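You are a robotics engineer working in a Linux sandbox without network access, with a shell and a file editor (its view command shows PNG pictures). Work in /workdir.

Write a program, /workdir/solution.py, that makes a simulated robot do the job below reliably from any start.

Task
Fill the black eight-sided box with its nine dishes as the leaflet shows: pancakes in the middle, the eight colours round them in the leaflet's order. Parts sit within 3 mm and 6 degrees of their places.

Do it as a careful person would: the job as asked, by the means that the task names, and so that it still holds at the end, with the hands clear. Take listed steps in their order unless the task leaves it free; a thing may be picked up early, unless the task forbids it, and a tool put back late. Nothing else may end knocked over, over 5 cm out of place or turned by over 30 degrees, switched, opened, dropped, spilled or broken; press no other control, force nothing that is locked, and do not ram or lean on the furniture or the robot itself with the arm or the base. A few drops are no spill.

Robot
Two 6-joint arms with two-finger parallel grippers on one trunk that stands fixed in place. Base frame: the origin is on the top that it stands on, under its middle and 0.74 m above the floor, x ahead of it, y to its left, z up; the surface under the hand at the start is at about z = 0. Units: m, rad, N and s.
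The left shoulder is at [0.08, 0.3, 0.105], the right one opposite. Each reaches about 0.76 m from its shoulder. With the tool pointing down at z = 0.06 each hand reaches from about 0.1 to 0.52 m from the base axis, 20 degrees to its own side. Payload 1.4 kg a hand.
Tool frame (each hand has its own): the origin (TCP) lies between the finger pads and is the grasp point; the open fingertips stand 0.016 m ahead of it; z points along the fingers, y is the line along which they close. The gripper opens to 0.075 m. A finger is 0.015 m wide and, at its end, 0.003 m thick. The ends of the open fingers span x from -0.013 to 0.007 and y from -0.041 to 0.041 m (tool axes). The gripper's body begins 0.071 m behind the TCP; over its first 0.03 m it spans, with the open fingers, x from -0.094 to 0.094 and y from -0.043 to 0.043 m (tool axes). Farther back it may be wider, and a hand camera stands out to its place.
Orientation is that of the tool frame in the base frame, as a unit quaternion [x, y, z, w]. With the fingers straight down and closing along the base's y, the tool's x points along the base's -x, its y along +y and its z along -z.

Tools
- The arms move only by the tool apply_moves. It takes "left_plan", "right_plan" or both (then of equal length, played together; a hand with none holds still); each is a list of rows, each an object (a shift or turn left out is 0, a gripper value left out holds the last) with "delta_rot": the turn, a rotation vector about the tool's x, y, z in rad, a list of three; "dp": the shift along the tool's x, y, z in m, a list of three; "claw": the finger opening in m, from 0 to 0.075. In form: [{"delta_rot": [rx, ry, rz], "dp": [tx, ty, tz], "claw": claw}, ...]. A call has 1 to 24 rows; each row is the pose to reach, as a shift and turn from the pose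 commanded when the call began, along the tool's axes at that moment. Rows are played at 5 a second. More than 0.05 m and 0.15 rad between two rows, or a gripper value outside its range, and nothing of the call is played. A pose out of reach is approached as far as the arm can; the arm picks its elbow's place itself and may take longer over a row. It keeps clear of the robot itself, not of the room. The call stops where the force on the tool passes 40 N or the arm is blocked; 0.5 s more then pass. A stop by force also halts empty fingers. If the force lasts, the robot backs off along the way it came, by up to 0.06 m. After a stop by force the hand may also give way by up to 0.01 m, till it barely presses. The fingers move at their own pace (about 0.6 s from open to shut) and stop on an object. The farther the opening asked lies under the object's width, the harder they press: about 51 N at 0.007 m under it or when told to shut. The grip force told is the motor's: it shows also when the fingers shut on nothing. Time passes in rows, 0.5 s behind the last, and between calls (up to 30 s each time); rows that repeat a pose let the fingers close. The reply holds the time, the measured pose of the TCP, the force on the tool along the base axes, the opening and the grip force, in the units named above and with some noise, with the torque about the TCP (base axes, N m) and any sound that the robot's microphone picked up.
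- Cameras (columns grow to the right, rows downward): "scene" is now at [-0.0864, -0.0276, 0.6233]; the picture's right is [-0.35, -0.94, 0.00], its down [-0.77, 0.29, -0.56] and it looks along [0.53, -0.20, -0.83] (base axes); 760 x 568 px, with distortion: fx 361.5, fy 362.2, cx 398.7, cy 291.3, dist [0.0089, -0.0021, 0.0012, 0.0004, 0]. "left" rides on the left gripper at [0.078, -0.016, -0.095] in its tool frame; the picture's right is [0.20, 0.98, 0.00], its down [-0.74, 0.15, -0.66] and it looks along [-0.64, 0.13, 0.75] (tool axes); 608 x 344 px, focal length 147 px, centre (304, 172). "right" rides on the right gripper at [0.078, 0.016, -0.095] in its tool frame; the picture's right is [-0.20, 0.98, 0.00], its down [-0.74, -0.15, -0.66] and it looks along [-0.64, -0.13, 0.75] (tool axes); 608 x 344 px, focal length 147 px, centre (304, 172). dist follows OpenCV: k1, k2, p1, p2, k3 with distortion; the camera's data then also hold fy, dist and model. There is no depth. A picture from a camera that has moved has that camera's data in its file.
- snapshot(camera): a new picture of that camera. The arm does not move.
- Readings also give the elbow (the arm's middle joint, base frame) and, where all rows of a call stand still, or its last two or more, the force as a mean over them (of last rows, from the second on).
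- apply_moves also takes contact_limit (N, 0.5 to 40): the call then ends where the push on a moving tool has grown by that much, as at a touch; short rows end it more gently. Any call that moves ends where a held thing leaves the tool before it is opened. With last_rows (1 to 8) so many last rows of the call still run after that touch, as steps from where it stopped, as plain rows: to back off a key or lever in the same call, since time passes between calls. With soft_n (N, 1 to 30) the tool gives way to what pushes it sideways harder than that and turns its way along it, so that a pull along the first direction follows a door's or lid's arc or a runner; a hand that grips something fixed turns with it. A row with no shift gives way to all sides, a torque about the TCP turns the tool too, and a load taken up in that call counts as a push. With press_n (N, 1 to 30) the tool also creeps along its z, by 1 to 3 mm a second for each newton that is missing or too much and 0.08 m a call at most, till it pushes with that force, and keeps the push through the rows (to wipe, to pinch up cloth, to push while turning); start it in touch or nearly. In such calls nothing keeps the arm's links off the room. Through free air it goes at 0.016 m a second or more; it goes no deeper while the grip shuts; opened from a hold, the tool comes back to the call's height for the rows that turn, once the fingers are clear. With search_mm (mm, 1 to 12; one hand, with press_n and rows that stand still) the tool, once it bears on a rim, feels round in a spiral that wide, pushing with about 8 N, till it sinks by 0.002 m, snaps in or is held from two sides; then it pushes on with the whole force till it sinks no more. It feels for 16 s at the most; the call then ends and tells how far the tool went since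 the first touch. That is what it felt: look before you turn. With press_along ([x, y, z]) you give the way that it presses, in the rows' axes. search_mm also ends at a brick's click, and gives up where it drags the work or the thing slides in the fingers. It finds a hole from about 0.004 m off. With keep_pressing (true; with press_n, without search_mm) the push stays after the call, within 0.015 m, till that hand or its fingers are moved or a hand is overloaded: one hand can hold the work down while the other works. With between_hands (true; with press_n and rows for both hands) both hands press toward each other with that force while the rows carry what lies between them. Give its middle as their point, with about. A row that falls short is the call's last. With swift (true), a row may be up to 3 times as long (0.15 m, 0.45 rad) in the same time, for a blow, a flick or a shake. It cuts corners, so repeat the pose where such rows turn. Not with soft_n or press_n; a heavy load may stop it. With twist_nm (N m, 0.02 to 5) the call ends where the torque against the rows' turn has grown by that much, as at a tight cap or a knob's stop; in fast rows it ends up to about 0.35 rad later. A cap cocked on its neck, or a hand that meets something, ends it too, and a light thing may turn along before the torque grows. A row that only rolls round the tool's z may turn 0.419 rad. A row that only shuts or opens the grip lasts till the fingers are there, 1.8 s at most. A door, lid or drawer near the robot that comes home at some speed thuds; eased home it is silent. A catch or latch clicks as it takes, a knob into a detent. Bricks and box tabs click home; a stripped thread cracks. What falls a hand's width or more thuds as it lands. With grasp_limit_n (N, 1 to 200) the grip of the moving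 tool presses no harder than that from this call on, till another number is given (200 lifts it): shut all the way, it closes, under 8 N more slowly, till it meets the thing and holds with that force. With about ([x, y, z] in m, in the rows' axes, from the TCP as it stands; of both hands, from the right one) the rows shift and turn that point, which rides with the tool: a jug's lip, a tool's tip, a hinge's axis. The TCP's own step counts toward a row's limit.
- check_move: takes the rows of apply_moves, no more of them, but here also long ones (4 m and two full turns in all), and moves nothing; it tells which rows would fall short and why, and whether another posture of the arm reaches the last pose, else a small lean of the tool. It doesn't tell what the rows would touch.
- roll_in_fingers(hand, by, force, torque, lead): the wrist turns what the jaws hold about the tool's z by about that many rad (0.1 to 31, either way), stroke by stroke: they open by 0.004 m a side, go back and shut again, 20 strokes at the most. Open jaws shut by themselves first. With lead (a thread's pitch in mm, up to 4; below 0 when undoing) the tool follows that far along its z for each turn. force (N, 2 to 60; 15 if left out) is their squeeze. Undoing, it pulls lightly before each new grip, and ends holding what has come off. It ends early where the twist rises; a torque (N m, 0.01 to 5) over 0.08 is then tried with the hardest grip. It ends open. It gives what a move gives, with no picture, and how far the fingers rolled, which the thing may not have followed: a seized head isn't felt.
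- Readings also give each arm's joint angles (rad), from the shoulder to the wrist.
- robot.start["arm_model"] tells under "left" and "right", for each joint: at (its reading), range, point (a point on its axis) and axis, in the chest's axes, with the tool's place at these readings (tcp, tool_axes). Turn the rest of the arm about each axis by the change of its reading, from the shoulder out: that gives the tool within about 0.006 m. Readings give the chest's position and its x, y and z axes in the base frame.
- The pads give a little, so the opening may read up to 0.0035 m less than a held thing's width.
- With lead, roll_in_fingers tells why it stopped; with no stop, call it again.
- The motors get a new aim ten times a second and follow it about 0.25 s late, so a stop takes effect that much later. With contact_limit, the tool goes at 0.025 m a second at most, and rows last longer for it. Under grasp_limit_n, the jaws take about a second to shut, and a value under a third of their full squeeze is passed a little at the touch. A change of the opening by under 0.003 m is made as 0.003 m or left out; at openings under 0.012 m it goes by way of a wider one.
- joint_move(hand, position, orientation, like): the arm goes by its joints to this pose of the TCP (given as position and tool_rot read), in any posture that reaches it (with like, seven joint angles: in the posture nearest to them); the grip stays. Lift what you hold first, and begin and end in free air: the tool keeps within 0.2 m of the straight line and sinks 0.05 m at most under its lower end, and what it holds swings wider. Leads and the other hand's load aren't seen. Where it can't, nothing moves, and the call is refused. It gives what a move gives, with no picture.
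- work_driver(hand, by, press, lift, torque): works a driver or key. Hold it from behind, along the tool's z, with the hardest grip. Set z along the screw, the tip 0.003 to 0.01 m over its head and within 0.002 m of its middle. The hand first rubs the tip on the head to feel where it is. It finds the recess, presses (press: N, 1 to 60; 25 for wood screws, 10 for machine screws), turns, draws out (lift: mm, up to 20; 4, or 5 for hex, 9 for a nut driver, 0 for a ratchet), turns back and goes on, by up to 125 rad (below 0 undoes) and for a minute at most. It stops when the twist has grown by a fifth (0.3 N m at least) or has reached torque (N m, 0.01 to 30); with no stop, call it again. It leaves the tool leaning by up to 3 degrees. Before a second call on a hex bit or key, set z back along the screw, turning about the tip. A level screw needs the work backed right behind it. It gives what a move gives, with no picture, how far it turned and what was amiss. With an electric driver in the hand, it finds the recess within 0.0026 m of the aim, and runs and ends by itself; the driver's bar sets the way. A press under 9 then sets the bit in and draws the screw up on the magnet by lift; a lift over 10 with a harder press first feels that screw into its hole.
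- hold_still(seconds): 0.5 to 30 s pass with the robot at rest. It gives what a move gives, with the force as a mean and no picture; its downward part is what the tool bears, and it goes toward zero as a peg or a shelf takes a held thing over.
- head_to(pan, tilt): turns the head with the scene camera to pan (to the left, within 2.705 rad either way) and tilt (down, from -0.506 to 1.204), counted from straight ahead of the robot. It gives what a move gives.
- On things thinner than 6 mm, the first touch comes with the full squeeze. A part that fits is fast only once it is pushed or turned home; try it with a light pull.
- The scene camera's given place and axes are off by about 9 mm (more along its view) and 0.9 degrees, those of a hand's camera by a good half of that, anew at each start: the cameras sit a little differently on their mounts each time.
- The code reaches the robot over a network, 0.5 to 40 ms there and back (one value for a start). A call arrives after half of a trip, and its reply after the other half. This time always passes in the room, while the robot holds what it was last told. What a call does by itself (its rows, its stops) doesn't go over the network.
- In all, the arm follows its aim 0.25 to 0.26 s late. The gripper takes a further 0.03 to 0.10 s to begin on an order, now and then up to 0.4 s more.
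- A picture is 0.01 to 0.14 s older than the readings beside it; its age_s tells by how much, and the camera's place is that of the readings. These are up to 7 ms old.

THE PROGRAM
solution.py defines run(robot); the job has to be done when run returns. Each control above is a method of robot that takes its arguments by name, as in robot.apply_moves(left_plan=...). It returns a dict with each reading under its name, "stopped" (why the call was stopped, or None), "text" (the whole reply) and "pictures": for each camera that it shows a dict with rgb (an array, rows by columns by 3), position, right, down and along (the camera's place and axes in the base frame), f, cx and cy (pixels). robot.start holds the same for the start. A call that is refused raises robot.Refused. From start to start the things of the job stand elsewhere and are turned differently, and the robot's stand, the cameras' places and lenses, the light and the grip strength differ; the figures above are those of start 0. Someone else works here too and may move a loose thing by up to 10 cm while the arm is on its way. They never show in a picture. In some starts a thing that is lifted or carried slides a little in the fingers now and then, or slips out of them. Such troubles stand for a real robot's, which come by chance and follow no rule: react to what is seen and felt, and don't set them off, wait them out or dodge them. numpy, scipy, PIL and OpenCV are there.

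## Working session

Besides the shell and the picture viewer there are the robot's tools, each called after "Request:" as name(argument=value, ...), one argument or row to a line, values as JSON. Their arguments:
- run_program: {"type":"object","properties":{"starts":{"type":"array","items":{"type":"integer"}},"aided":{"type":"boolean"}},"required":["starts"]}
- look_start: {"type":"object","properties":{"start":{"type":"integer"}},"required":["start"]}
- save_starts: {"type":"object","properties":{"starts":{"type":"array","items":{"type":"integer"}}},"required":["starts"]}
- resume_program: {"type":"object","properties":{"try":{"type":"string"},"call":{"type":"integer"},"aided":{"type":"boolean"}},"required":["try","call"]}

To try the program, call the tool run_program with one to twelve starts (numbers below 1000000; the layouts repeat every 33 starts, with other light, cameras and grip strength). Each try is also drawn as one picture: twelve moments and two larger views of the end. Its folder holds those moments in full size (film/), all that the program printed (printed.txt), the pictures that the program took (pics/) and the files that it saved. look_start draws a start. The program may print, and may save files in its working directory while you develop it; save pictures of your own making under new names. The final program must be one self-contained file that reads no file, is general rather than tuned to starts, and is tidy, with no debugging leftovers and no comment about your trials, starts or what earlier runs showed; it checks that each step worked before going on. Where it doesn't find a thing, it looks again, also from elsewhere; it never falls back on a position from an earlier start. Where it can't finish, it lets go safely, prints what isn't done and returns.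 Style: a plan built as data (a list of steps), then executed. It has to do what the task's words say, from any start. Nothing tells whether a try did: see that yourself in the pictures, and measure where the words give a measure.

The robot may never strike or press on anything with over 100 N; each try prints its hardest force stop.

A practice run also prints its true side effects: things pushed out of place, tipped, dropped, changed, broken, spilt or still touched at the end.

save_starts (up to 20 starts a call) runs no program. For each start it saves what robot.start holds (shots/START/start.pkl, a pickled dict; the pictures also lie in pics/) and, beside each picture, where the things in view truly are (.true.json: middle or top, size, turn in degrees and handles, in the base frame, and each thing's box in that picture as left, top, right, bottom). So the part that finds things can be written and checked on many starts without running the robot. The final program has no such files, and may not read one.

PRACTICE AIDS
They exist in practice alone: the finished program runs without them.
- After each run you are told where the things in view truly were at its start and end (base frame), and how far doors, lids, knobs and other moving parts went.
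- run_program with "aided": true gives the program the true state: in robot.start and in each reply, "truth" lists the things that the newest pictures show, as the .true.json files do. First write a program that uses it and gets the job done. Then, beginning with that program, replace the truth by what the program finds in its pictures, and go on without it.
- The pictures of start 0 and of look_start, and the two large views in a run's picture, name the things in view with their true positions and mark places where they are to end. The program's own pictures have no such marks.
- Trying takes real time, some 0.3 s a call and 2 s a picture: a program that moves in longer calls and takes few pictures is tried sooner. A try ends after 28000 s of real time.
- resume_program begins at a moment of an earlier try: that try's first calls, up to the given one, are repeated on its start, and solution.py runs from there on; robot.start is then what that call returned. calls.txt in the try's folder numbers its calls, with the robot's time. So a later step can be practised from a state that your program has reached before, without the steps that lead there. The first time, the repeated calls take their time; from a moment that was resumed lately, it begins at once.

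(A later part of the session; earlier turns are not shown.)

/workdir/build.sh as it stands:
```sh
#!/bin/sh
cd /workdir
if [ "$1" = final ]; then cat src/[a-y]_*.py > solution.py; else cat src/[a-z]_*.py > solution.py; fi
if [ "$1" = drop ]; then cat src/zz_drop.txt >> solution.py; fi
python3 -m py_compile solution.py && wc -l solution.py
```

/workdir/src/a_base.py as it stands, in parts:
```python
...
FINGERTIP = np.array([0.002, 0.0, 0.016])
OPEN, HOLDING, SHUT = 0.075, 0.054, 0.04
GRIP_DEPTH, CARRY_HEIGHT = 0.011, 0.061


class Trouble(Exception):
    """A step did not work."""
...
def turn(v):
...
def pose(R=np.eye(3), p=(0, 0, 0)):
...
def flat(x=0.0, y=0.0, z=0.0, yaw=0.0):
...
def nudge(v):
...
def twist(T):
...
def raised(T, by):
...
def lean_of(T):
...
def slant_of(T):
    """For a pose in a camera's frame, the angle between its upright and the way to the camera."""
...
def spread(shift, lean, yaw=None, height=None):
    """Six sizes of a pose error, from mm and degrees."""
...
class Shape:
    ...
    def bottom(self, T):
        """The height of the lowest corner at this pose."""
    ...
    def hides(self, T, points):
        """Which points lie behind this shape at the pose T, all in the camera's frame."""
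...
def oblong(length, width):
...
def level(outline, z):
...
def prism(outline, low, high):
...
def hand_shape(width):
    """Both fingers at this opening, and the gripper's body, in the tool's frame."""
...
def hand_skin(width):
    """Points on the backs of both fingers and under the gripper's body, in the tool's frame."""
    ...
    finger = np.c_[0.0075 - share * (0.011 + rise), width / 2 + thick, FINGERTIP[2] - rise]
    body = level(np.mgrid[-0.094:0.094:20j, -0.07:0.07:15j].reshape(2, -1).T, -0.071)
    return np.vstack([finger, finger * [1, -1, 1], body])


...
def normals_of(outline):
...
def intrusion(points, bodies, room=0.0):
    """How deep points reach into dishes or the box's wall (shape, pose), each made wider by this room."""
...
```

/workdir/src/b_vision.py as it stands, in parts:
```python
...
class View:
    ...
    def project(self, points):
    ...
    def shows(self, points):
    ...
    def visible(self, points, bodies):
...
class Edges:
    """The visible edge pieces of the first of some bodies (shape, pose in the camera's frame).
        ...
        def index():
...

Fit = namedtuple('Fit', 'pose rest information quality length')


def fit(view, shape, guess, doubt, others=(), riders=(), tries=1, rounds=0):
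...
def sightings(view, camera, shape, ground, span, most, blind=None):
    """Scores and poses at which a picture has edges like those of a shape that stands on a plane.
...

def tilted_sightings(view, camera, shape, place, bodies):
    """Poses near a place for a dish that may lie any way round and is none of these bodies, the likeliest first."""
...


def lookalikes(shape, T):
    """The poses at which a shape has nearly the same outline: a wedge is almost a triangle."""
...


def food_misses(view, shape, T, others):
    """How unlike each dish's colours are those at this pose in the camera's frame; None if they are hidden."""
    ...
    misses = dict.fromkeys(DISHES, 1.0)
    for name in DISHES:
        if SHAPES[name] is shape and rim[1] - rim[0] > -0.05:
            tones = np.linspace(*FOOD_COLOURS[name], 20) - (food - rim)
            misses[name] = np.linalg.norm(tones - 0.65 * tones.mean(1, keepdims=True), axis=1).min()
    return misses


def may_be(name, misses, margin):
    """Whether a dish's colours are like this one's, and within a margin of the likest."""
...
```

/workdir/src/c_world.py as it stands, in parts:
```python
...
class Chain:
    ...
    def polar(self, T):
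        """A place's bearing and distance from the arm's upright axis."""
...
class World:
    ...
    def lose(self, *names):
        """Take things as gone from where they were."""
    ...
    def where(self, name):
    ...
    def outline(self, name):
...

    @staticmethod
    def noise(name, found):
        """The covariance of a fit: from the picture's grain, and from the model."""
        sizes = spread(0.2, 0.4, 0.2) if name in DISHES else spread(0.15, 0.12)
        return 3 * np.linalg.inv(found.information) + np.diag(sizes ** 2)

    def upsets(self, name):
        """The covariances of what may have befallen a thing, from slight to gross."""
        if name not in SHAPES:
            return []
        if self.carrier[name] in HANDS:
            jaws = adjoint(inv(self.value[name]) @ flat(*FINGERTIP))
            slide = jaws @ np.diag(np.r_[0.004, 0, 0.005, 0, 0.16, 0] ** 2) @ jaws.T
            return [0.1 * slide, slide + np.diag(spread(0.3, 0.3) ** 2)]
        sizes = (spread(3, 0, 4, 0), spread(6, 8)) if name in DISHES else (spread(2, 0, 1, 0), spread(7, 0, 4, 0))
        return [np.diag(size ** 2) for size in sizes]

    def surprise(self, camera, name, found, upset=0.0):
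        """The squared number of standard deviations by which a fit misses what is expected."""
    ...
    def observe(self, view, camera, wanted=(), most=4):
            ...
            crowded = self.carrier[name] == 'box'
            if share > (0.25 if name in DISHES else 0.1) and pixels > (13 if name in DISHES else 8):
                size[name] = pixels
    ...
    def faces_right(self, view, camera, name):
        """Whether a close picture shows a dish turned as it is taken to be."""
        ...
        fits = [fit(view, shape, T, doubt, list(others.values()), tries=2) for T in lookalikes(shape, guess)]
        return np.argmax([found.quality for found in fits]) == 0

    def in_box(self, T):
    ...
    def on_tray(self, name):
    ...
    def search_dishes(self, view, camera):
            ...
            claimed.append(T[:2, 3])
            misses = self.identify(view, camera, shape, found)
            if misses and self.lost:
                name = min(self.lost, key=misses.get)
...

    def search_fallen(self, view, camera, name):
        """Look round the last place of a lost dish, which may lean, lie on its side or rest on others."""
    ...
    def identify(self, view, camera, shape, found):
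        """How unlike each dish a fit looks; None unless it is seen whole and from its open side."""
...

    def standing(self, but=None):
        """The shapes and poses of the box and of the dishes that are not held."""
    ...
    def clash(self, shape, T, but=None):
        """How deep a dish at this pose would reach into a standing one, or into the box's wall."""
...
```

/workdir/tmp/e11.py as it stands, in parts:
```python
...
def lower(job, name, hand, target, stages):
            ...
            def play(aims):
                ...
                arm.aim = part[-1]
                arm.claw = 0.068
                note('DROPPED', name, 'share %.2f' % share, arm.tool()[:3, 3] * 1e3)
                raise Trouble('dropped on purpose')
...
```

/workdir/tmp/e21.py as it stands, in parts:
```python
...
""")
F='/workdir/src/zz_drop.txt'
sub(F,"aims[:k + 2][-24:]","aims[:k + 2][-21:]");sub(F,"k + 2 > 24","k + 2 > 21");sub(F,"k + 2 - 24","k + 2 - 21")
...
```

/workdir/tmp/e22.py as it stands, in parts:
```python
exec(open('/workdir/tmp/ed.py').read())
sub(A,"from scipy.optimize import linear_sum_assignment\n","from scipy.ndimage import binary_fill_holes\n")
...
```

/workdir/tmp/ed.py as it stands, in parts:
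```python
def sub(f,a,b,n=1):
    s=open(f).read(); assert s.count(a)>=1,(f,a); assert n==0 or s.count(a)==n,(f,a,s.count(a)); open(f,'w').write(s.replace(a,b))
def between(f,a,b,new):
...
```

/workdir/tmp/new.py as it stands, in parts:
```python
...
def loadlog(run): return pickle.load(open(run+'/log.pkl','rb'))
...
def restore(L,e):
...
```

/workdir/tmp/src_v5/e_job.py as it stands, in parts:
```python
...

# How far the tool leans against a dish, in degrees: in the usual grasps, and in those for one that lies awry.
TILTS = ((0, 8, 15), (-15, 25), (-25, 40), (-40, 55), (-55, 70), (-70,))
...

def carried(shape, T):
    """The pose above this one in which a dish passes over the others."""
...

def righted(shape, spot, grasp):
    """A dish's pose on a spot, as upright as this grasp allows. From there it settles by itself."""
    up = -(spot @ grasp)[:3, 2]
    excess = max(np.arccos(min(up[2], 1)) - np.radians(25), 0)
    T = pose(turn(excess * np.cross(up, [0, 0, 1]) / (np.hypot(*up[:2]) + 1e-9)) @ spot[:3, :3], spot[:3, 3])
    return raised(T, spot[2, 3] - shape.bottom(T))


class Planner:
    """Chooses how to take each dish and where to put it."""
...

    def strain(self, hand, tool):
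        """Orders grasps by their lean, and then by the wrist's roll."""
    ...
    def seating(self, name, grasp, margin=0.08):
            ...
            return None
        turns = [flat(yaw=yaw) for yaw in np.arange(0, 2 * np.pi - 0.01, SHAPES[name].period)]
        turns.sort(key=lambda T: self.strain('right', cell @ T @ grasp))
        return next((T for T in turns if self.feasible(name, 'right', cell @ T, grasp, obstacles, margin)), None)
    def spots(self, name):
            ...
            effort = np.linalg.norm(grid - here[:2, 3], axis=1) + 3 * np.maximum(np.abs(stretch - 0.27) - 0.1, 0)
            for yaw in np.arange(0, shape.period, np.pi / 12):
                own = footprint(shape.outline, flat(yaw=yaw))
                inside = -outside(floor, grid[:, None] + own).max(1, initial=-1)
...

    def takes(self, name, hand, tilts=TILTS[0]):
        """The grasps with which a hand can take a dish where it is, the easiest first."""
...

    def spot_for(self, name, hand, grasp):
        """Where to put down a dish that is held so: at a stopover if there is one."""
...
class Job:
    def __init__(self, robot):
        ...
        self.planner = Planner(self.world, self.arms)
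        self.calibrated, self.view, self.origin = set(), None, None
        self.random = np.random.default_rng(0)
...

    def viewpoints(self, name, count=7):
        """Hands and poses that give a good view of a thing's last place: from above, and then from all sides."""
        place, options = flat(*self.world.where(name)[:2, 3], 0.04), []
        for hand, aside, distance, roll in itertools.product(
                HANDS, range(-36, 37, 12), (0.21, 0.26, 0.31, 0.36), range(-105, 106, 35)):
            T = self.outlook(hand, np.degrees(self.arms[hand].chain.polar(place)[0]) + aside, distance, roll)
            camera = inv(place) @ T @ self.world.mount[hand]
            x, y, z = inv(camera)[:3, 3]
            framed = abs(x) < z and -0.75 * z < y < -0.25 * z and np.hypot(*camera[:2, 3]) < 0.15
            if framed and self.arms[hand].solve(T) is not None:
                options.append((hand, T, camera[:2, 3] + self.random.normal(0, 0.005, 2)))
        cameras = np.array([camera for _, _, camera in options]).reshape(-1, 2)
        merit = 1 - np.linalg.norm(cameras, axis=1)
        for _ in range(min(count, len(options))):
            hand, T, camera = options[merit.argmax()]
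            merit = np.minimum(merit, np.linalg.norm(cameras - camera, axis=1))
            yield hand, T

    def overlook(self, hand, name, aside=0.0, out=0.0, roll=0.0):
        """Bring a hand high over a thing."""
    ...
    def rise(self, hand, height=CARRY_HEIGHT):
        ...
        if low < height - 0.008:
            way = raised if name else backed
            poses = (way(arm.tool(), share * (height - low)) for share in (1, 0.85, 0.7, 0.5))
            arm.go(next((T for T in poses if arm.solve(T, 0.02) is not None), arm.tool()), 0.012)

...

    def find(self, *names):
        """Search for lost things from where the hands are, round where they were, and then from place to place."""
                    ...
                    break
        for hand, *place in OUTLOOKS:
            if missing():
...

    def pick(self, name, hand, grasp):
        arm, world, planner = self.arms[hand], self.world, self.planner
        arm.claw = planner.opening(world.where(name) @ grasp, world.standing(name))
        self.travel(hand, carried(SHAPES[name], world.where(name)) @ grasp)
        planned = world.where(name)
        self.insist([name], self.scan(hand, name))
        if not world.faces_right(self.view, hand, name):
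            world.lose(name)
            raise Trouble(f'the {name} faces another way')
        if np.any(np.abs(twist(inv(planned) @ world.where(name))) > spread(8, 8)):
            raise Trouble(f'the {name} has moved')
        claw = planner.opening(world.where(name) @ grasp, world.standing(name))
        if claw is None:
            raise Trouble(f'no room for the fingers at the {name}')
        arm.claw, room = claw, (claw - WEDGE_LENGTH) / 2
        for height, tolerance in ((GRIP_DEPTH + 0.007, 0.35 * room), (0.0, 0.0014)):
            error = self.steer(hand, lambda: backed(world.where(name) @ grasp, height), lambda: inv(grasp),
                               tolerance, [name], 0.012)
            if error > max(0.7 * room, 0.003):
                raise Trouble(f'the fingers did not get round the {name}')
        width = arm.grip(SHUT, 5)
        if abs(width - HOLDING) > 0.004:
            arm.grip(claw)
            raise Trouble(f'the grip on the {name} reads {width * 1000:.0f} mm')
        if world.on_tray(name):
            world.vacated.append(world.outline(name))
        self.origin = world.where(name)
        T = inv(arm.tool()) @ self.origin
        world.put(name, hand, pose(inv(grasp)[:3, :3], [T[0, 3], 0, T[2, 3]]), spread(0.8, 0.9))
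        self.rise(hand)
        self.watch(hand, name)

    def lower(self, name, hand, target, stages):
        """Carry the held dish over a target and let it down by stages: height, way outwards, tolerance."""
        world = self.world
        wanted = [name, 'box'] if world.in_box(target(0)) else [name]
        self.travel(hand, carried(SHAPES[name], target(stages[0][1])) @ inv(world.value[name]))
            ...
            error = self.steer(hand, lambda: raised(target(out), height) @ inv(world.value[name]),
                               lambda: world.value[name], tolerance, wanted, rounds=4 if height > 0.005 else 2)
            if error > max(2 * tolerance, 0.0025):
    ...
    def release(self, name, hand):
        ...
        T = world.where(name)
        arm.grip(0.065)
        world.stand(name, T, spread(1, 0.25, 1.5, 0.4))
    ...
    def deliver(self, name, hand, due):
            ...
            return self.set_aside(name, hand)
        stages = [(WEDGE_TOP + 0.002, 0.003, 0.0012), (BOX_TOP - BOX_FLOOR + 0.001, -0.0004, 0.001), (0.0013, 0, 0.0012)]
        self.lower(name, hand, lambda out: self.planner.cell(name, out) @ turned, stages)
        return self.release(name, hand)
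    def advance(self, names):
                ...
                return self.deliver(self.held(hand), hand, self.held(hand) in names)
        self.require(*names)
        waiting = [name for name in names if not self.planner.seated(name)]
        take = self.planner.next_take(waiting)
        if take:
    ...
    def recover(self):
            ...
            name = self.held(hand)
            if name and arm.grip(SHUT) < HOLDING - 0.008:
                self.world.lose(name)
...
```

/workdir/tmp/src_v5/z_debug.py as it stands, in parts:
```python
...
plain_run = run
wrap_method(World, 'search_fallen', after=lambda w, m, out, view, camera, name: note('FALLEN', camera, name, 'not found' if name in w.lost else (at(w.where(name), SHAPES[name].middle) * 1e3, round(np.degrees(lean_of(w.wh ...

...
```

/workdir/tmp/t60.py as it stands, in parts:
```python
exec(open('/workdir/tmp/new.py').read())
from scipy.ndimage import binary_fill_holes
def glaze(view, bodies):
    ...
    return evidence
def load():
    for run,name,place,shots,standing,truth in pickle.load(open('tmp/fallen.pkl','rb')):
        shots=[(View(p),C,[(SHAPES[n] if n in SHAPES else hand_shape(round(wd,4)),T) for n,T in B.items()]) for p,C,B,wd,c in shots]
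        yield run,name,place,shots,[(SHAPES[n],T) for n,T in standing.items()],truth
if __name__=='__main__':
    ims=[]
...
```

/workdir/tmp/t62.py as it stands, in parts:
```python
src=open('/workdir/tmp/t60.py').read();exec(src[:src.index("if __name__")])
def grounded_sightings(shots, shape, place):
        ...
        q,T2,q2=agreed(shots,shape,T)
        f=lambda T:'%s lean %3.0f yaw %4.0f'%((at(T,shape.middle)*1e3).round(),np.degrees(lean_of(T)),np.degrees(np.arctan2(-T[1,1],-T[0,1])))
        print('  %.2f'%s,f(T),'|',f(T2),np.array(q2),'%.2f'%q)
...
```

```bash
cd /workdir && export OMP_NUM_THREADS=1 && cat > tmp/e23.py <<'EOF'
exec(open('/workdir/tmp/ed.py').read())
# ---- vision
between(B,"def tilted_sightings(","def lookalikes(",'''def perched_sightings(shot, shape, place):
    """Scores and poses near a place for an unknown dish that shows its rim and may rest on other things."""
    view, camera, bodies = shot
    blind = np.zeros(view.rgb.shape[:2], np.uint8)
    for other, T in bodies:
        ends = at(T, other.ends[other.gain == 1])
        cv2.polylines(blind, view.project(ends[view.shows(ends).all(1)]).round().astype(np.int32), False, 1, 4)
    place = np.r_[place, 0.05]
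    ray = (place - camera[:3, 3]) / np.linalg.norm(place - camera[:3, 3])
    for lean, ways in ((0, 1), (22, 6), (44, 10)):
        for bearing in np.linspace(0, 2 * np.pi, ways, endpoint=False):
            R = turn([0, 0, bearing]) @ turn([0, np.radians(lean), 0])
            for farther in (-0.045, -0.022, 0.0, 0.025) if R[:, 2] @ ray < -0.5 else ():
                ground = pose(R, place + farther * ray) @ flat(z=-shape.top)
                yield from sightings(view, camera, shape, ground, (0.1, 0.1), 2, blind)


def glaze(shot, points):
    """Whether a picture has an unknown dish's pale glaze at these points: 1, 0, or 0.4 where it cannot tell."""
    view, camera, bodies = shot
    red, green, _ = cv2.split(view.rgb)
    pale = binary_fill_holes((green > 0.95 * red) & (green > 45))
    rays = level((np.indices(red.shape)[::-1].reshape(2, -1).T - view.centre) / view.focal, 1.0)
    answer = pale.astype(np.float32)
    for shape, T in bodies:
        answer[shape.hides(T, rays).reshape(red.shape) & ~(pale & (shape is BOX))] = 0.4
    uv = view.project(at(inv(camera), points)).astype(np.float32).reshape(len(points), -1, 2)
    return cv2.remap(answer, uv, None, cv2.INTER_LINEAR, borderValue=0.4).reshape(points.shape[:-1])


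def tipped_sightings(shots, shape, place):
    """Scores and poses near a place at which a dish tipped on the table would fill the glaze in all pictures."""
    cell, reach, margin = 0.004, 25, 12
    steps = np.arange(-reach - margin, reach + margin + 1)
    voxels = cell * np.stack(np.meshgrid(steps, steps, np.arange(22), indexing='ij'), -1) + [*place, 0]
    filled = np.mean([glaze(shot, voxels) for shot in shots], axis=0)
    windows = np.lib.stride_tricks.sliding_window_view(filled, (2 * reach + 1, 2 * reach + 1), (0, 1))
    points = 0.92 * (shape.skin[::2] - shape.middle) + shape.middle
    hinges, yaws = np.arange(0, shape.period, np.pi / 8), np.arange(0, 2 * np.pi, np.pi / 12)
    for lean, hinge, yaw in itertools.product(np.radians([50, 70, 90]), hinges, yaws):
        T = flat(yaw=yaw) @ pose(turn([lean, 0, 0])) @ flat(yaw=hinge) @ flat(*-shape.middle)
        T = raised(T, 0.001 - shape.bottom(T))
        i, j, k = np.round(at(T, points) / cell).astype(int).T
        score = windows[i + margin, j + margin, k].mean(0)
        i, j = np.unravel_index(score.argmax(), score.shape)
        yield score[i, j], flat(*voxels[i + margin, j + margin, 0]) @ T


def consensus(shots, shape, T):
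    """The pose near this one on which the pictures agree, and the mean quality of their fits."""
    middle, quality = flat(*shape.middle), 1.0
    for sizes in (spread(5, 9), spread(2.5, 4), spread(1.5, 2)):
        fits = [(camera, fit(view, shape, inv(camera) @ T, np.diag(sizes ** 2), bodies, tries=2))
                for view, camera, bodies in shots if quality > FOUND]
        fits = [found._replace(pose=camera @ found.pose) for camera, found in fits if found.length]
        if not fits:
            return T, 0.0
        step = np.median([twist(inv(T @ middle) @ found.pose @ middle) for found in fits], axis=0)
        T, quality = T @ middle @ nudge(step) @ inv(middle), np.mean([found.quality for found in fits])
    return T, quality


''')
sub(B,'''def may_be(name''','''def identify(view, shape, T, others):
    """Like food_misses, but None unless the dish is seen whole and from its open side."""
    whole = view.shows(at(T, shape.rim)).all() and slant_of(T) < 1.1
    if whole and Edges(view, [(shape, T), *others]).length > 0.75 * Edges(view, [(shape, T)]).length:
        return food_misses(view, shape, T, others)
    return None


def may_be(name''')
sub(B,"Fit = namedtuple('Fit', 'pose rest information quality length')\n","Fit = namedtuple('Fit', 'pose rest information quality length')\nShot = namedtuple('Shot', 'view camera bodies')\n")
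# ---- world
sub(C,"misses = self.identify(view, camera, shape, found)\n            if misses and self.lost:","misses = identify(view, shape, found.pose, self.bodies(camera).values()) if slant_of(found.pose) < 1 else None\n            if misses and self.lost:")
between(C,"    def search_fallen(","    def standing(",'''    def shot(self, view, camera):
        return Shot(view, self.camera(camera).pose, list(self.bodies(camera).values()))

    def search_fallen(self, shots, name):
        """Look round the last place of a lost dish, which may lean, lie on its side or rest on others.

        The likeliest pose becomes its last place. It counts as found if a picture shows its food there.
        """
        def possible(T, depth):
            return -depth < shape.bottom(T) < 0.055 and self.clash(shape, T) < depth

        def likeliest(scored, count):
            return itertools.islice((T for _, T in sorted(scored, key=lambda pair: -pair[0]) if possible(T, 0.012)), count)

        def shows_food(T):
            misses = (identify(view, shape, inv(camera) @ T, bodies) for view, camera, bodies in shots)
            return any(may_be(name, miss, 0.15) for miss in misses if miss)

        shape, place = SHAPES[name], self.where(name)[:2, 3]
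        perched = [T for near in likeliest(perched_sightings(shots[-1], shape, place), 15) for T in lookalikes(shape, near)]
        perched = [(quality, T) for T, quality in (consensus(shots[-1:], shape, T) for T in perched)]
        guesses = [*likeliest(perched, 3), *likeliest(tipped_sightings(shots, shape, place), 10 * (len(shots) > 2))]
        fits = [consensus(shots, shape, T) for T in guesses]
        fits = [(shows_food(T), quality, T) for T, quality in fits if quality > SURE + 0.05 and possible(T, 0.005)]
        if fits:
            known, _, T = max(fits, key=lambda found: found[:2])
            self.put(name, 'table', T, spread(3, 3))
            if not known:
                self.lose(name)

''')
sub(C,"share > (0.25 if name in DISHES else 0.1) and pixels > (13 if name in DISHES else 8):","(share > 0.25 and pixels > 13) or (share > 0.1 and pixels > 8 and (name == 'box' or self.tipped(name))):")
sub(C,"""        return np.argmax([found.quality for found in fits]) == 0
""","""        return self.tipped(name) or np.argmax([found.quality for found in fits]) == 0

    def tipped(self, name):
        return lean_of(self.where(name)) > 0.5
""")
# ---- job
sub(A,"OPEN, HOLDING, SHUT = 0.075, 0.054, 0.04\nGRIP_DEPTH, CARRY_HEIGHT = 0.011, 0.061\n","OPEN, GRIP_DEPTH, CARRY_HEIGHT = 0.075, 0.0125, 0.061\n")
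sub(A,"np.mgrid[-0.094:0.094:20j,","np.mgrid[-0.094:0.11:21j,")
between(E,"# How far the tool leans against","def carried(",'''MOST_LEAN = np.radians(58)


@lru_cache(maxsize=None)
def grasps(shape):
    """Tool poses in a dish's frame that close across two parallel walls, upright or leaning a little.

    Upright fingers stand a little off the middle, so that their slanted backs clear the next dish in the box.
    """
    yaws = np.arange(0, 2 * np.pi, min(shape.period, np.pi)) + np.pi / 2
    tips = [flat(z=shape.top - GRIP_DEPTH, yaw=yaw) @ DOWN for yaw in yaws]
    return [tip @ flat(aside) @ pose(turn([0, -np.radians(tilt), 0])) @ flat(*-FINGERTIP)
            for tilt, aside in ((0, 0.004), (8, 0.002), (15, 0.0)) for tip in tips]


@lru_cache(maxsize=None)
def spare_grasps(shape):
    """Tool poses for a dish that lies awry: one finger flat on any of its faces, from any side."""
    normals = normals_of(shape.outline)
    yaws = np.unique(np.degrees(np.arctan2(*np.vstack([normals, -normals]).T)).round(1) % 360)
    frames = [flat(yaw=-np.radians(yaw)) for yaw in yaws] + [pose(turn([side * np.pi / 2, 0, 0])) for side in (1, -1)]
    found = []
    for frame, tilt in itertools.product(frames, np.arange(0, 2 * np.pi, np.pi / 12)):
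        axes = frame @ pose(turn([0, tilt, 0]))
        points = at(inv(axes), shape.skin)
        sides = points[:, 1].min(), points[:, 1].max()
        face = min((points[np.abs(points[:, 1] - side) < 0.001] for side in sides), key=len)
        depth = face[:, 2].min() + 0.016
        found.append(axes @ flat(face[face[:, 2] < depth, 0].mean(), np.mean(sides), depth) @ flat(*-FINGERTIP))
    return [grasp for grasp in found if grasp[2, 2] < 0.01]


def width_across(shape, grasp):
    return np.ptp(at(inv(grasp), shape.skin)[:, 1])


def set_down(shape, cell, grasp):
    """The pose from which a dish is let go into its cell, with the fingertips still over the things round it."""
    return raised(cell, max(0.0013, shape.top - at(grasp, FINGERTIP)[2] - 0.0105))


''')
between(E,"def righted(","class Planner",'''def righted(shape, spot, grasp):
    """A dish's pose on a spot, as upright as this grasp allows. From there it settles by itself."""
    up = -(spot @ grasp)[:3, 2]
    lean = np.clip(np.arccos(min(up[2], 1)) - np.radians(25), 0, np.radians(35))
    T = pose(turn(lean * np.cross(up, [0, 0, 1]) / (np.hypot(*up[:2]) + 1e-9)) @ spot[:3, :3], spot[:3, 3])
    return raised(T, spot[2, 3] - shape.bottom(T))


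''')
between(E,"    @staticmethod\n    def opening(","    def strain(",'''    @staticmethod
    def opening(name, T, grasp, obstacles):
        """The widest opening round a dish at which the hand is clear of the obstacles and the trays' rims, or None."""
        for more, room in ((0.02, 0.004), (0.014, 0.003), (0.009, 0.001)):
            claw = round(min(width_across(SHAPES[name], grasp) + more, OPEN), 3)
            skin = at(T @ grasp, hand_skin(claw))
            if skin[:, 2].min() > TRAY_RIM and intrusion(skin, obstacles, room) == 0:
                return claw
        return None

    def feasible(self, name, hand, T, grasp, obstacles, margin=0.08):
        """Whether a hand can take or leave a dish at this pose with this grasp."""
        tools = carried(SHAPES[name], T) @ grasp, T @ grasp
        return (lean_of(T @ grasp @ DOWN) < MOST_LEAN
                and all(self.arms[hand].solve(tool, margin) is not None for tool in tools)
                and self.opening(name, T, grasp, obstacles) is not None)

''')
sub(E,"""        turns = [flat(yaw=yaw) for yaw in np.arange(0, 2 * np.pi - 0.01, SHAPES[name].period)]
""","""        cell = raised(cell, set_down(SHAPES[name], grasp) - 0.0013)
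        turns = [flat(yaw=yaw) for yaw in np.arange(0, 2 * np.pi - 0.01, SHAPES[name].period)]
""")
between(E,"def set_down(","def carried(",'''def set_down(shape, grasp):
    """The height over its cell from which a dish is let go, with the fingertips still over the things round it."""
    return max(0.0013, shape.top - at(grasp, FINGERTIP)[2] - 0.0105)


''')
sub(E,"for yaw in np.arange(0, shape.period, np.pi / 12):\n                own","for yaw in np.arange(0, 2 * np.pi, np.pi / 12):\n                own")
between(E,"    def takes(","    def spot_for(",'''    def takes(self, name, hand, choice=grasps):
        """The grasps with which a hand can take a dish where it is, the easiest first."""
        obstacles, here = self.world.standing(name), self.world.where(name)
        found = [grasp for grasp in choice(SHAPES[name]) if self.feasible(name, hand, here, grasp, obstacles)]
        return sorted(found, key=lambda grasp: self.strain(hand, here @ grasp) + 30 * lean_of(grasp @ DOWN))

    def direct(self, name):
        """The hands and grasps that take a dish straight to its cell."""
        return ((name, 'right', grasp) for grasp in self.takes(name, 'right') if self.seating(name, grasp) is not None)

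    def relay(self, name, choice=grasps):
        """The hands and grasps that take a dish to a stopover."""
        obstacles = self.world.standing(name)
        for hand in reversed(HANDS):
            takes = self.takes(name, hand, choice)[:16]
            for spot, grasp in ((spot, grasp) for spot in (self.stopovers(name) if takes else ()) for grasp in takes):
                if self.feasible(name, hand, righted(SHAPES[name], spot, grasp), grasp, obstacles):
                    yield name, hand, grasp

    def strays(self, names):
        return [name for name in self.world.known(names) if not self.world.on_tray(name) and not self.seated(name)]

    def next_take(self, waiting):
        """The dish to take next, with a hand and a grasp, or None.

        One that has gone astray comes first. Where none can be taken, a close neighbour is moved aside.
        """
        world, waiting = self.world, self.strays(waiting) or waiting
        upright = [name for name in waiting if not world.tipped(name)]
        neighbours = [other for other in world.known(DISHES) if world.on_tray(other) and any(
            name != other and gap(world.outline(name), world.outline(other)) < 0.016 for name in waiting)]
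        ways = itertools.chain(map(self.direct, upright), map(self.relay, upright + neighbours),
                               (self.relay(name, spare_grasps) for name in waiting))
        return next(itertools.chain.from_iterable(ways), None)

''')
sub(E,"self.calibrated, self.view, self.origin = set(), None, None","self.calibrated, self.view, self.taken, self.origin = set(), None, None, None")
between(E,"    def viewpoints(","    def overlook(",'''    def viewpoints(self, name, count=7):
        """Hands and poses that give a good view of a thing's last place: from above, and then from all sides."""
        place, options = flat(*self.world.where(name)[:2, 3]), []
        corners = at(place, prism(oblong(0.08, 0.08), 0, 0.06))
        for hand, aside, distance, roll in itertools.product(
                HANDS, range(-48, 49, 12), (0.21, 0.26, 0.31, 0.36), range(-105, 106, 35)):
            T = self.outlook(hand, np.degrees(self.arms[hand].chain.polar(place)[0]) + aside, distance, roll)
            camera, body = T @ self.world.mount[hand], (hand_shape(OPEN), inv(self.world.mount[hand]))
            framed = len(self.view.visible(at(inv(camera), corners), [body])) == len(corners)
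            if framed and np.linalg.norm((camera - place)[:2, 3]) < 0.19 and self.arms[hand].solve(T) is not None:
                options.append((hand, T, (camera - place)[:2, 3] + self.random.normal(0, 0.005, 2)))
        cameras = np.array([camera for _, _, camera in options]).reshape(-1, 2)
        merit = 1 - np.linalg.norm(cameras, axis=1)
        for _ in range(min(count, len(options))):
            hand, T, camera = options[merit.argmax()]
            merit = np.minimum(merit, np.linalg.norm(cameras - camera, axis=1))
            yield hand, T

''')
sub(E,"""            way = raised if name else backed
            poses = (way(arm.tool(), share * (height - low)) for share in (1, 0.85, 0.7, 0.5))
""","""            back = 0 if name else height - low
            way = np.r_[-back * arm.tool()[:2, 2], height - low]
            poses = (flat(*share * way) @ arm.tool() for share in (1, 0.85, 0.7, 0.5))
""")
between(E,"        for name in DISHES:\n            for hand, T in self.viewpoints","        for hand, *place in OUTLOOKS","""        for name in DISHES:
            if name in missing() and name in self.world.value:
                self.circle(name)
""")
sub(E,'''    def find(self, *names):''','''    def circle(self, name):
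        """Look at a lost dish's last place from more and more sides, till it is found."""
        shots = []
        for hand, T in self.viewpoints(name):
            self.peer(hand, T)
            shots.append(self.world.shot(self.view, hand))
            if name in self.world.lost:
                self.world.search_fallen(shots, name)
            if name not in self.world.lost:
                return

    def find(self, *names):''')
between(E,"    def pick(self","    def lower(",'''    def pick(self, name, hand, grasp):
        arm, world, width = self.arms[hand], self.world, width_across(SHAPES[name], grasp)
        planned = world.where(name)
        arm.claw = self.planner.opening(name, planned, grasp, world.standing(name))
        self.travel(hand, carried(SHAPES[name], planned) @ grasp)
        planned = world.where(name)
        self.insist([name], self.scan(hand, name))
        if not world.faces_right(self.view, hand, name):
            world.lose(name)
            raise Trouble(f'the {name} faces another way')
        if np.any(np.abs(twist(inv(planned) @ world.where(name))) > spread(8, 8)):
            raise Trouble(f'the {name} has moved')
        claw = self.planner.opening(name, world.where(name), grasp, world.standing(name))
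        if claw is None:
            raise Trouble(f'no room for the fingers at the {name}')
        arm.claw, room = claw, (claw - width) / 2
        over = at(inv(grasp), SHAPES[name].skin)[:, 2].min()
        for height, tolerance in ((FINGERTIP[2] - over + 0.007, 0.35 * room), (0.0, 0.0014)):
            error = self.steer(hand, lambda: backed(world.where(name) @ grasp, height), lambda: inv(grasp),
                               tolerance, [name], 0.012)
            if error > max(0.7 * room, 0.003):
                raise Trouble(f'the fingers did not get round the {name}')
        reading = arm.grip(width - 0.015, 5)
        if not width - 0.005 < reading < width + 0.003:
            arm.grip(claw)
            raise Trouble(f'the grip on the {name} reads {reading * 1000:.0f} mm')
        if world.on_tray(name):
            world.vacated.append(world.outline(name))
        self.taken, self.origin = name, world.where(name)
        T = inv(grasp)
        T[[0, 2], 3] = (inv(arm.tool()) @ self.origin)[[0, 2], 3]
        world.put(name, hand, T, spread(0.8, 0.9))
        self.rise(hand)
        self.watch(hand, name)

''')
sub(E,"arm.grip(0.065)","arm.grip(min(world.width[hand] + 0.011, OPEN))")
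sub(E,"""        stages = [(WEDGE_TOP + 0.002, 0.003, 0.0012), (BOX_TOP - BOX_FLOOR + 0.001, -0.0004, 0.001), (0.0013, 0, 0.0012)]
""","""        last = set_down(SHAPES[name], inv(self.world.value[name]))
        stages = [(WEDGE_TOP + 0.002, 0.003, 0.0012), (BOX_TOP - BOX_FLOOR + 0.001, -0.0004, 0.001), (last, 0, 0.0012)]
""")
sub(E,"rounds=4 if height > 0.005 else 2","rounds=4 if height > 0.01 else 2")
sub(E,"""        self.require(*names)
        waiting = [name for name in names if not self.planner.seated(name)]
""","""        for name in sorted(names, key=lambda name: name != self.taken):
            if not self.planner.strays(names):
                self.require(name)
        waiting = [name for name in self.world.known(names) if not self.planner.seated(name)]
""")
sub(E,"arm.grip(SHUT) < HOLDING - 0.008:","arm.grip(arm.claw) < arm.claw + 0.006:")
F='/workdir/src/zz_drop.txt'
sub(F,"                arm.claw = 0.068\n","")
sub(Z,"wrap_method(World, 'search_fallen', after=lambda w, m, out, view, camera, name: note('FALLEN', camera, name, 'not found' if name in w.lost else (at(w.where(name), SHAPES[name].middle) * 1e3, round(np.degrees(lean_of(w.where(name))))), 'true', {k: v for k, v in TRUTH.get(name, {}).items() if k in ('centre', 'tilt')}))",
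"wrap_method(World, 'search_fallen', after=lambda w, m, out, shots, name: note('FALLEN', len(shots), name, 'not found' if name in w.lost else 'FOUND', at(w.where(name), SHAPES[name].middle) * 1e3, round(np.degrees(lean_of(w.where(name)))), round(np.degrees(np.arctan2(-w.where(name)[1, 1], -w.where(name)[0, 1]))), 'true', [v for k, v in TRUTH.get(name, {}).items() if k in ('centre', 'tilt', 'yaw')]))")
EOF
python3 tmp/e23.py && grep -n "SHUT\|HOLDING\|TILTS" src/*; ./build.sh
cat > tmp/t63.py <<'EOF'
src=open('/workdir/tmp/t60.py').read();exec(src[src.index("def load"):src.index("if __name__")].join([src[:src.index("from scipy")],'']))
out=[]
for k,(run,name,place,shots,standing,truth) in enumerate(load()):
    if k%2!=int(sys.argv[1]): continue
    L=loadlog(run);shape=SHAPES[name];print(run,name,truth['centre'],truth['tilt'],truth['yaw'])
    calls=[s[4] for s in pickle.load(open('tmp/fallen.pkl','rb'))[k][3]]
    e=[e for e in L if e[0]=='state' and e[1]==calls[-1]][0];w=restore(L,e);w.put(name,'table',place,spread(3,3));w.lose(name)
    for n in range(1,len(shots)+1):
        t0=time.time();w.search_fallen(shots[:n],name);T=w.where(name)
        print('  ',n,'lost' if name in w.lost else 'FOUND',(at(T,shape.middle)*1e3).round(),'lean %3.0f yaw %4.0f'%(np.degrees(lean_of(T)),np.degrees(np.arctan2(-T[1,1],-T[0,1]))),'%.0fs'%(time.time()-t0),flush=True)
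        if name not in w.lost: break
    out.append((run,name,calls[-1],T))
pickle.dump(out,open('tmp/fallen_found%s.pkl'%sys.argv[1],'wb'))
EOF
python3 tmp/t63.py 0 > tmp/o0.txt 2>&1 & python3 tmp/t63.py 1 > tmp/o1.txt 2>&1; wait; cat tmp/o0.txt tmp/o1.txt
```

```text
1871 solution.py
runs/011_start5 red pepper [0.325, -0.295, 0.021] 90 41.0
   1 lost [ 283. -240.   28.] lean   0 yaw   -7 13s
   2 lost [ 283. -240.   28.] lean   0 yaw   -7 10s
   3 lost [ 330. -292.   22.] lean  89 yaw   38 14s
   4 lost [ 330. -292.   21.] lean  88 yaw   33 15s
   5 lost [ 330. -293.   21.] lean  85 yaw   27 17s
   6 lost [ 329. -292.   24.] lean  89 yaw   37 17s
   7 lost [ 329. -292.   24.] lean  88 yaw   36 20s
runs/011_start7 cucumber [0.289, -0.091, 0.021] 90 4.0
   1 lost [ 322. -128.   28.] lean   0 yaw  -90 12s
   2 lost [ 322. -128.   28.] lean   0 yaw  -90 10s
   3 FOUND [286. -95.  27.] lean  91 yaw    5 14s
runs/011_start1 beef [0.274, -0.287, 0.031] 56 168.0
   1 lost [ 295. -238.   28.] lean   0 yaw  176 10s
   2 lost [ 295. -238.   28.] lean   0 yaw  176 9s
   3 lost [ 281. -285.   38.] lean  57 yaw  168 12s
   4 lost [ 278. -284.   41.] lean  56 yaw  167 14s
   5 lost [ 278. -286.   37.] lean  56 yaw  168 16s
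runs/011_start2 pancake [0.281, -0.11, 0.066] 0 111.0
   1 FOUND [ 281. -111.   67.] lean   1 yaw  -24 6s
runs/011_start5 red pepper [0.325, -0.295, 0.021] 90 41.0
   1 lost [ 335. -303.   27.] lean  62 yaw  -40 12s
   2 lost [ 335. -303.   27.] lean  62 yaw  -40 11s
   3 lost [ 335. -303.   27.] lean  62 yaw  -40 13s
   4 lost [ 335. -303.   27.] lean  62 yaw  -40 16s
   5 lost [ 332. -294.   30.] lean  90 yaw   40 17s
runs/011_start7 cucumber [0.289, -0.091, 0.021] 90 4.0
   1 lost [ 348. -148.   42.] lean  10 yaw    8 13s
   2 lost [ 348. -148.   42.] lean  10 yaw    8 10s
   3 FOUND [286. -94.  23.] lean  91 yaw    7 16s
runs/011_start4 red cabbage [0.199, -0.323, 0.031] 49 -36.0
   1 FOUND [ 194. -318.   34.] lean  50 yaw  -36 10s
```

```bash
cd /workdir; ls; ls src tmp | head -150; wc -l src/*; cat build.sh; cat tmp/ed.py
```

```text
__pycache__
arm0.py
build.sh
edge.py
exp1.py
kin.py
pics
runs
shots
solution.py
src
start0
tmp
src:
a_base.py
b_vision.py
c_world.py
d_arm.py
e_job.py
z_debug.py
zz_drop.txt

tmp:
R.pkl
a.png
b.png
ba.pkl
boxfit.pkl
chi0.pkl
chi1.pkl
col1.pkl
col2.pkl
cols.pkl
e1.py
e10.py
e11.py
e2.py
e20.py
e21.py
e22.py
e23.py
e3.py
e4.py
e5.py
e6.py
e7.py
e8.py
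e9.py
ed.py
fallen.pkl
fallen_found0.pkl
fallen_found1.pkl
fp.npy
held.py
held1.pkl
leaf.py
lib.py
low.py
meas.py
mkbench.py
mkcol.py
mkfallen.py
mkreplay.py
moved.py
moves.py
new.py
o.txt
o0
o0.txt
o1
o1.txt
plan_after.txt
plan_before.txt
q0.npy
q1.npy
raw.py
replay.py
s0.pkl
s1.pkl
show.py
slips.py
src_v1
src_v2
src_v3
src_v4
src_v5
t1.py
t10.py
t11.py
t12.py
t13.py
t14.py
t15.py
t16.py
t17.py
t18.py
t19.py
t2.py
t20.py
t21.py
t22.py
t23.py
t24.py
t25.py
t26.py
t27.py
t28.py
t3.py
t30.py
t31.py
t32.py
t33.py
t34.py
t4.py
t40.py
t41.py
t42.py
t43.py
t44.py
t45.py
t46.py
t47.py
t48.py
t5.py
t50.py
t51.py
t52.py
t53.py
t54.py
t55.py
t56.py
t57.py
t58.py
t59.py
t6.py
t60.py
t61.py
t62.py
t63.py
t7.py
t8.py
t9.py
v0.pkl
v1.pkl
verdict.py
zoom.py
  296 src/a_base.py
  395 src/b_vision.py
  380 src/c_world.py
  144 src/d_arm.py
  550 src/e_job.py
  106 src/z_debug.py
   32 src/zz_drop.txt
 1903 total
#!/bin/sh
cd /workdir
if [ "$1" = final ]; then cat src/[a-y]_*.py > solution.py; else cat src/[a-z]_*.py > solution.py; fi
if [ "$1" = drop ]; then cat src/zz_drop.txt >> solution.py; fi
python3 -m py_compile solution.py && wc -l solution.py
def sub(f,a,b,n=1):
    s=open(f).read(); assert s.count(a)>=1,(f,a); assert n==0 or s.count(a)==n,(f,a,s.count(a)); open(f,'w').write(s.replace(a,b))
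def between(f,a,b,new):
    s=open(f).read(); i=s.index(a); j=s.index(b,i) if b else len(s); open(f,'w').write(s[:i]+new+s[j:])
A,B,C,D,E,Z=['/workdir/src/'+n+'.py' for n in 'a_base b_vision c_world d_arm e_job z_debug'.split()]
```

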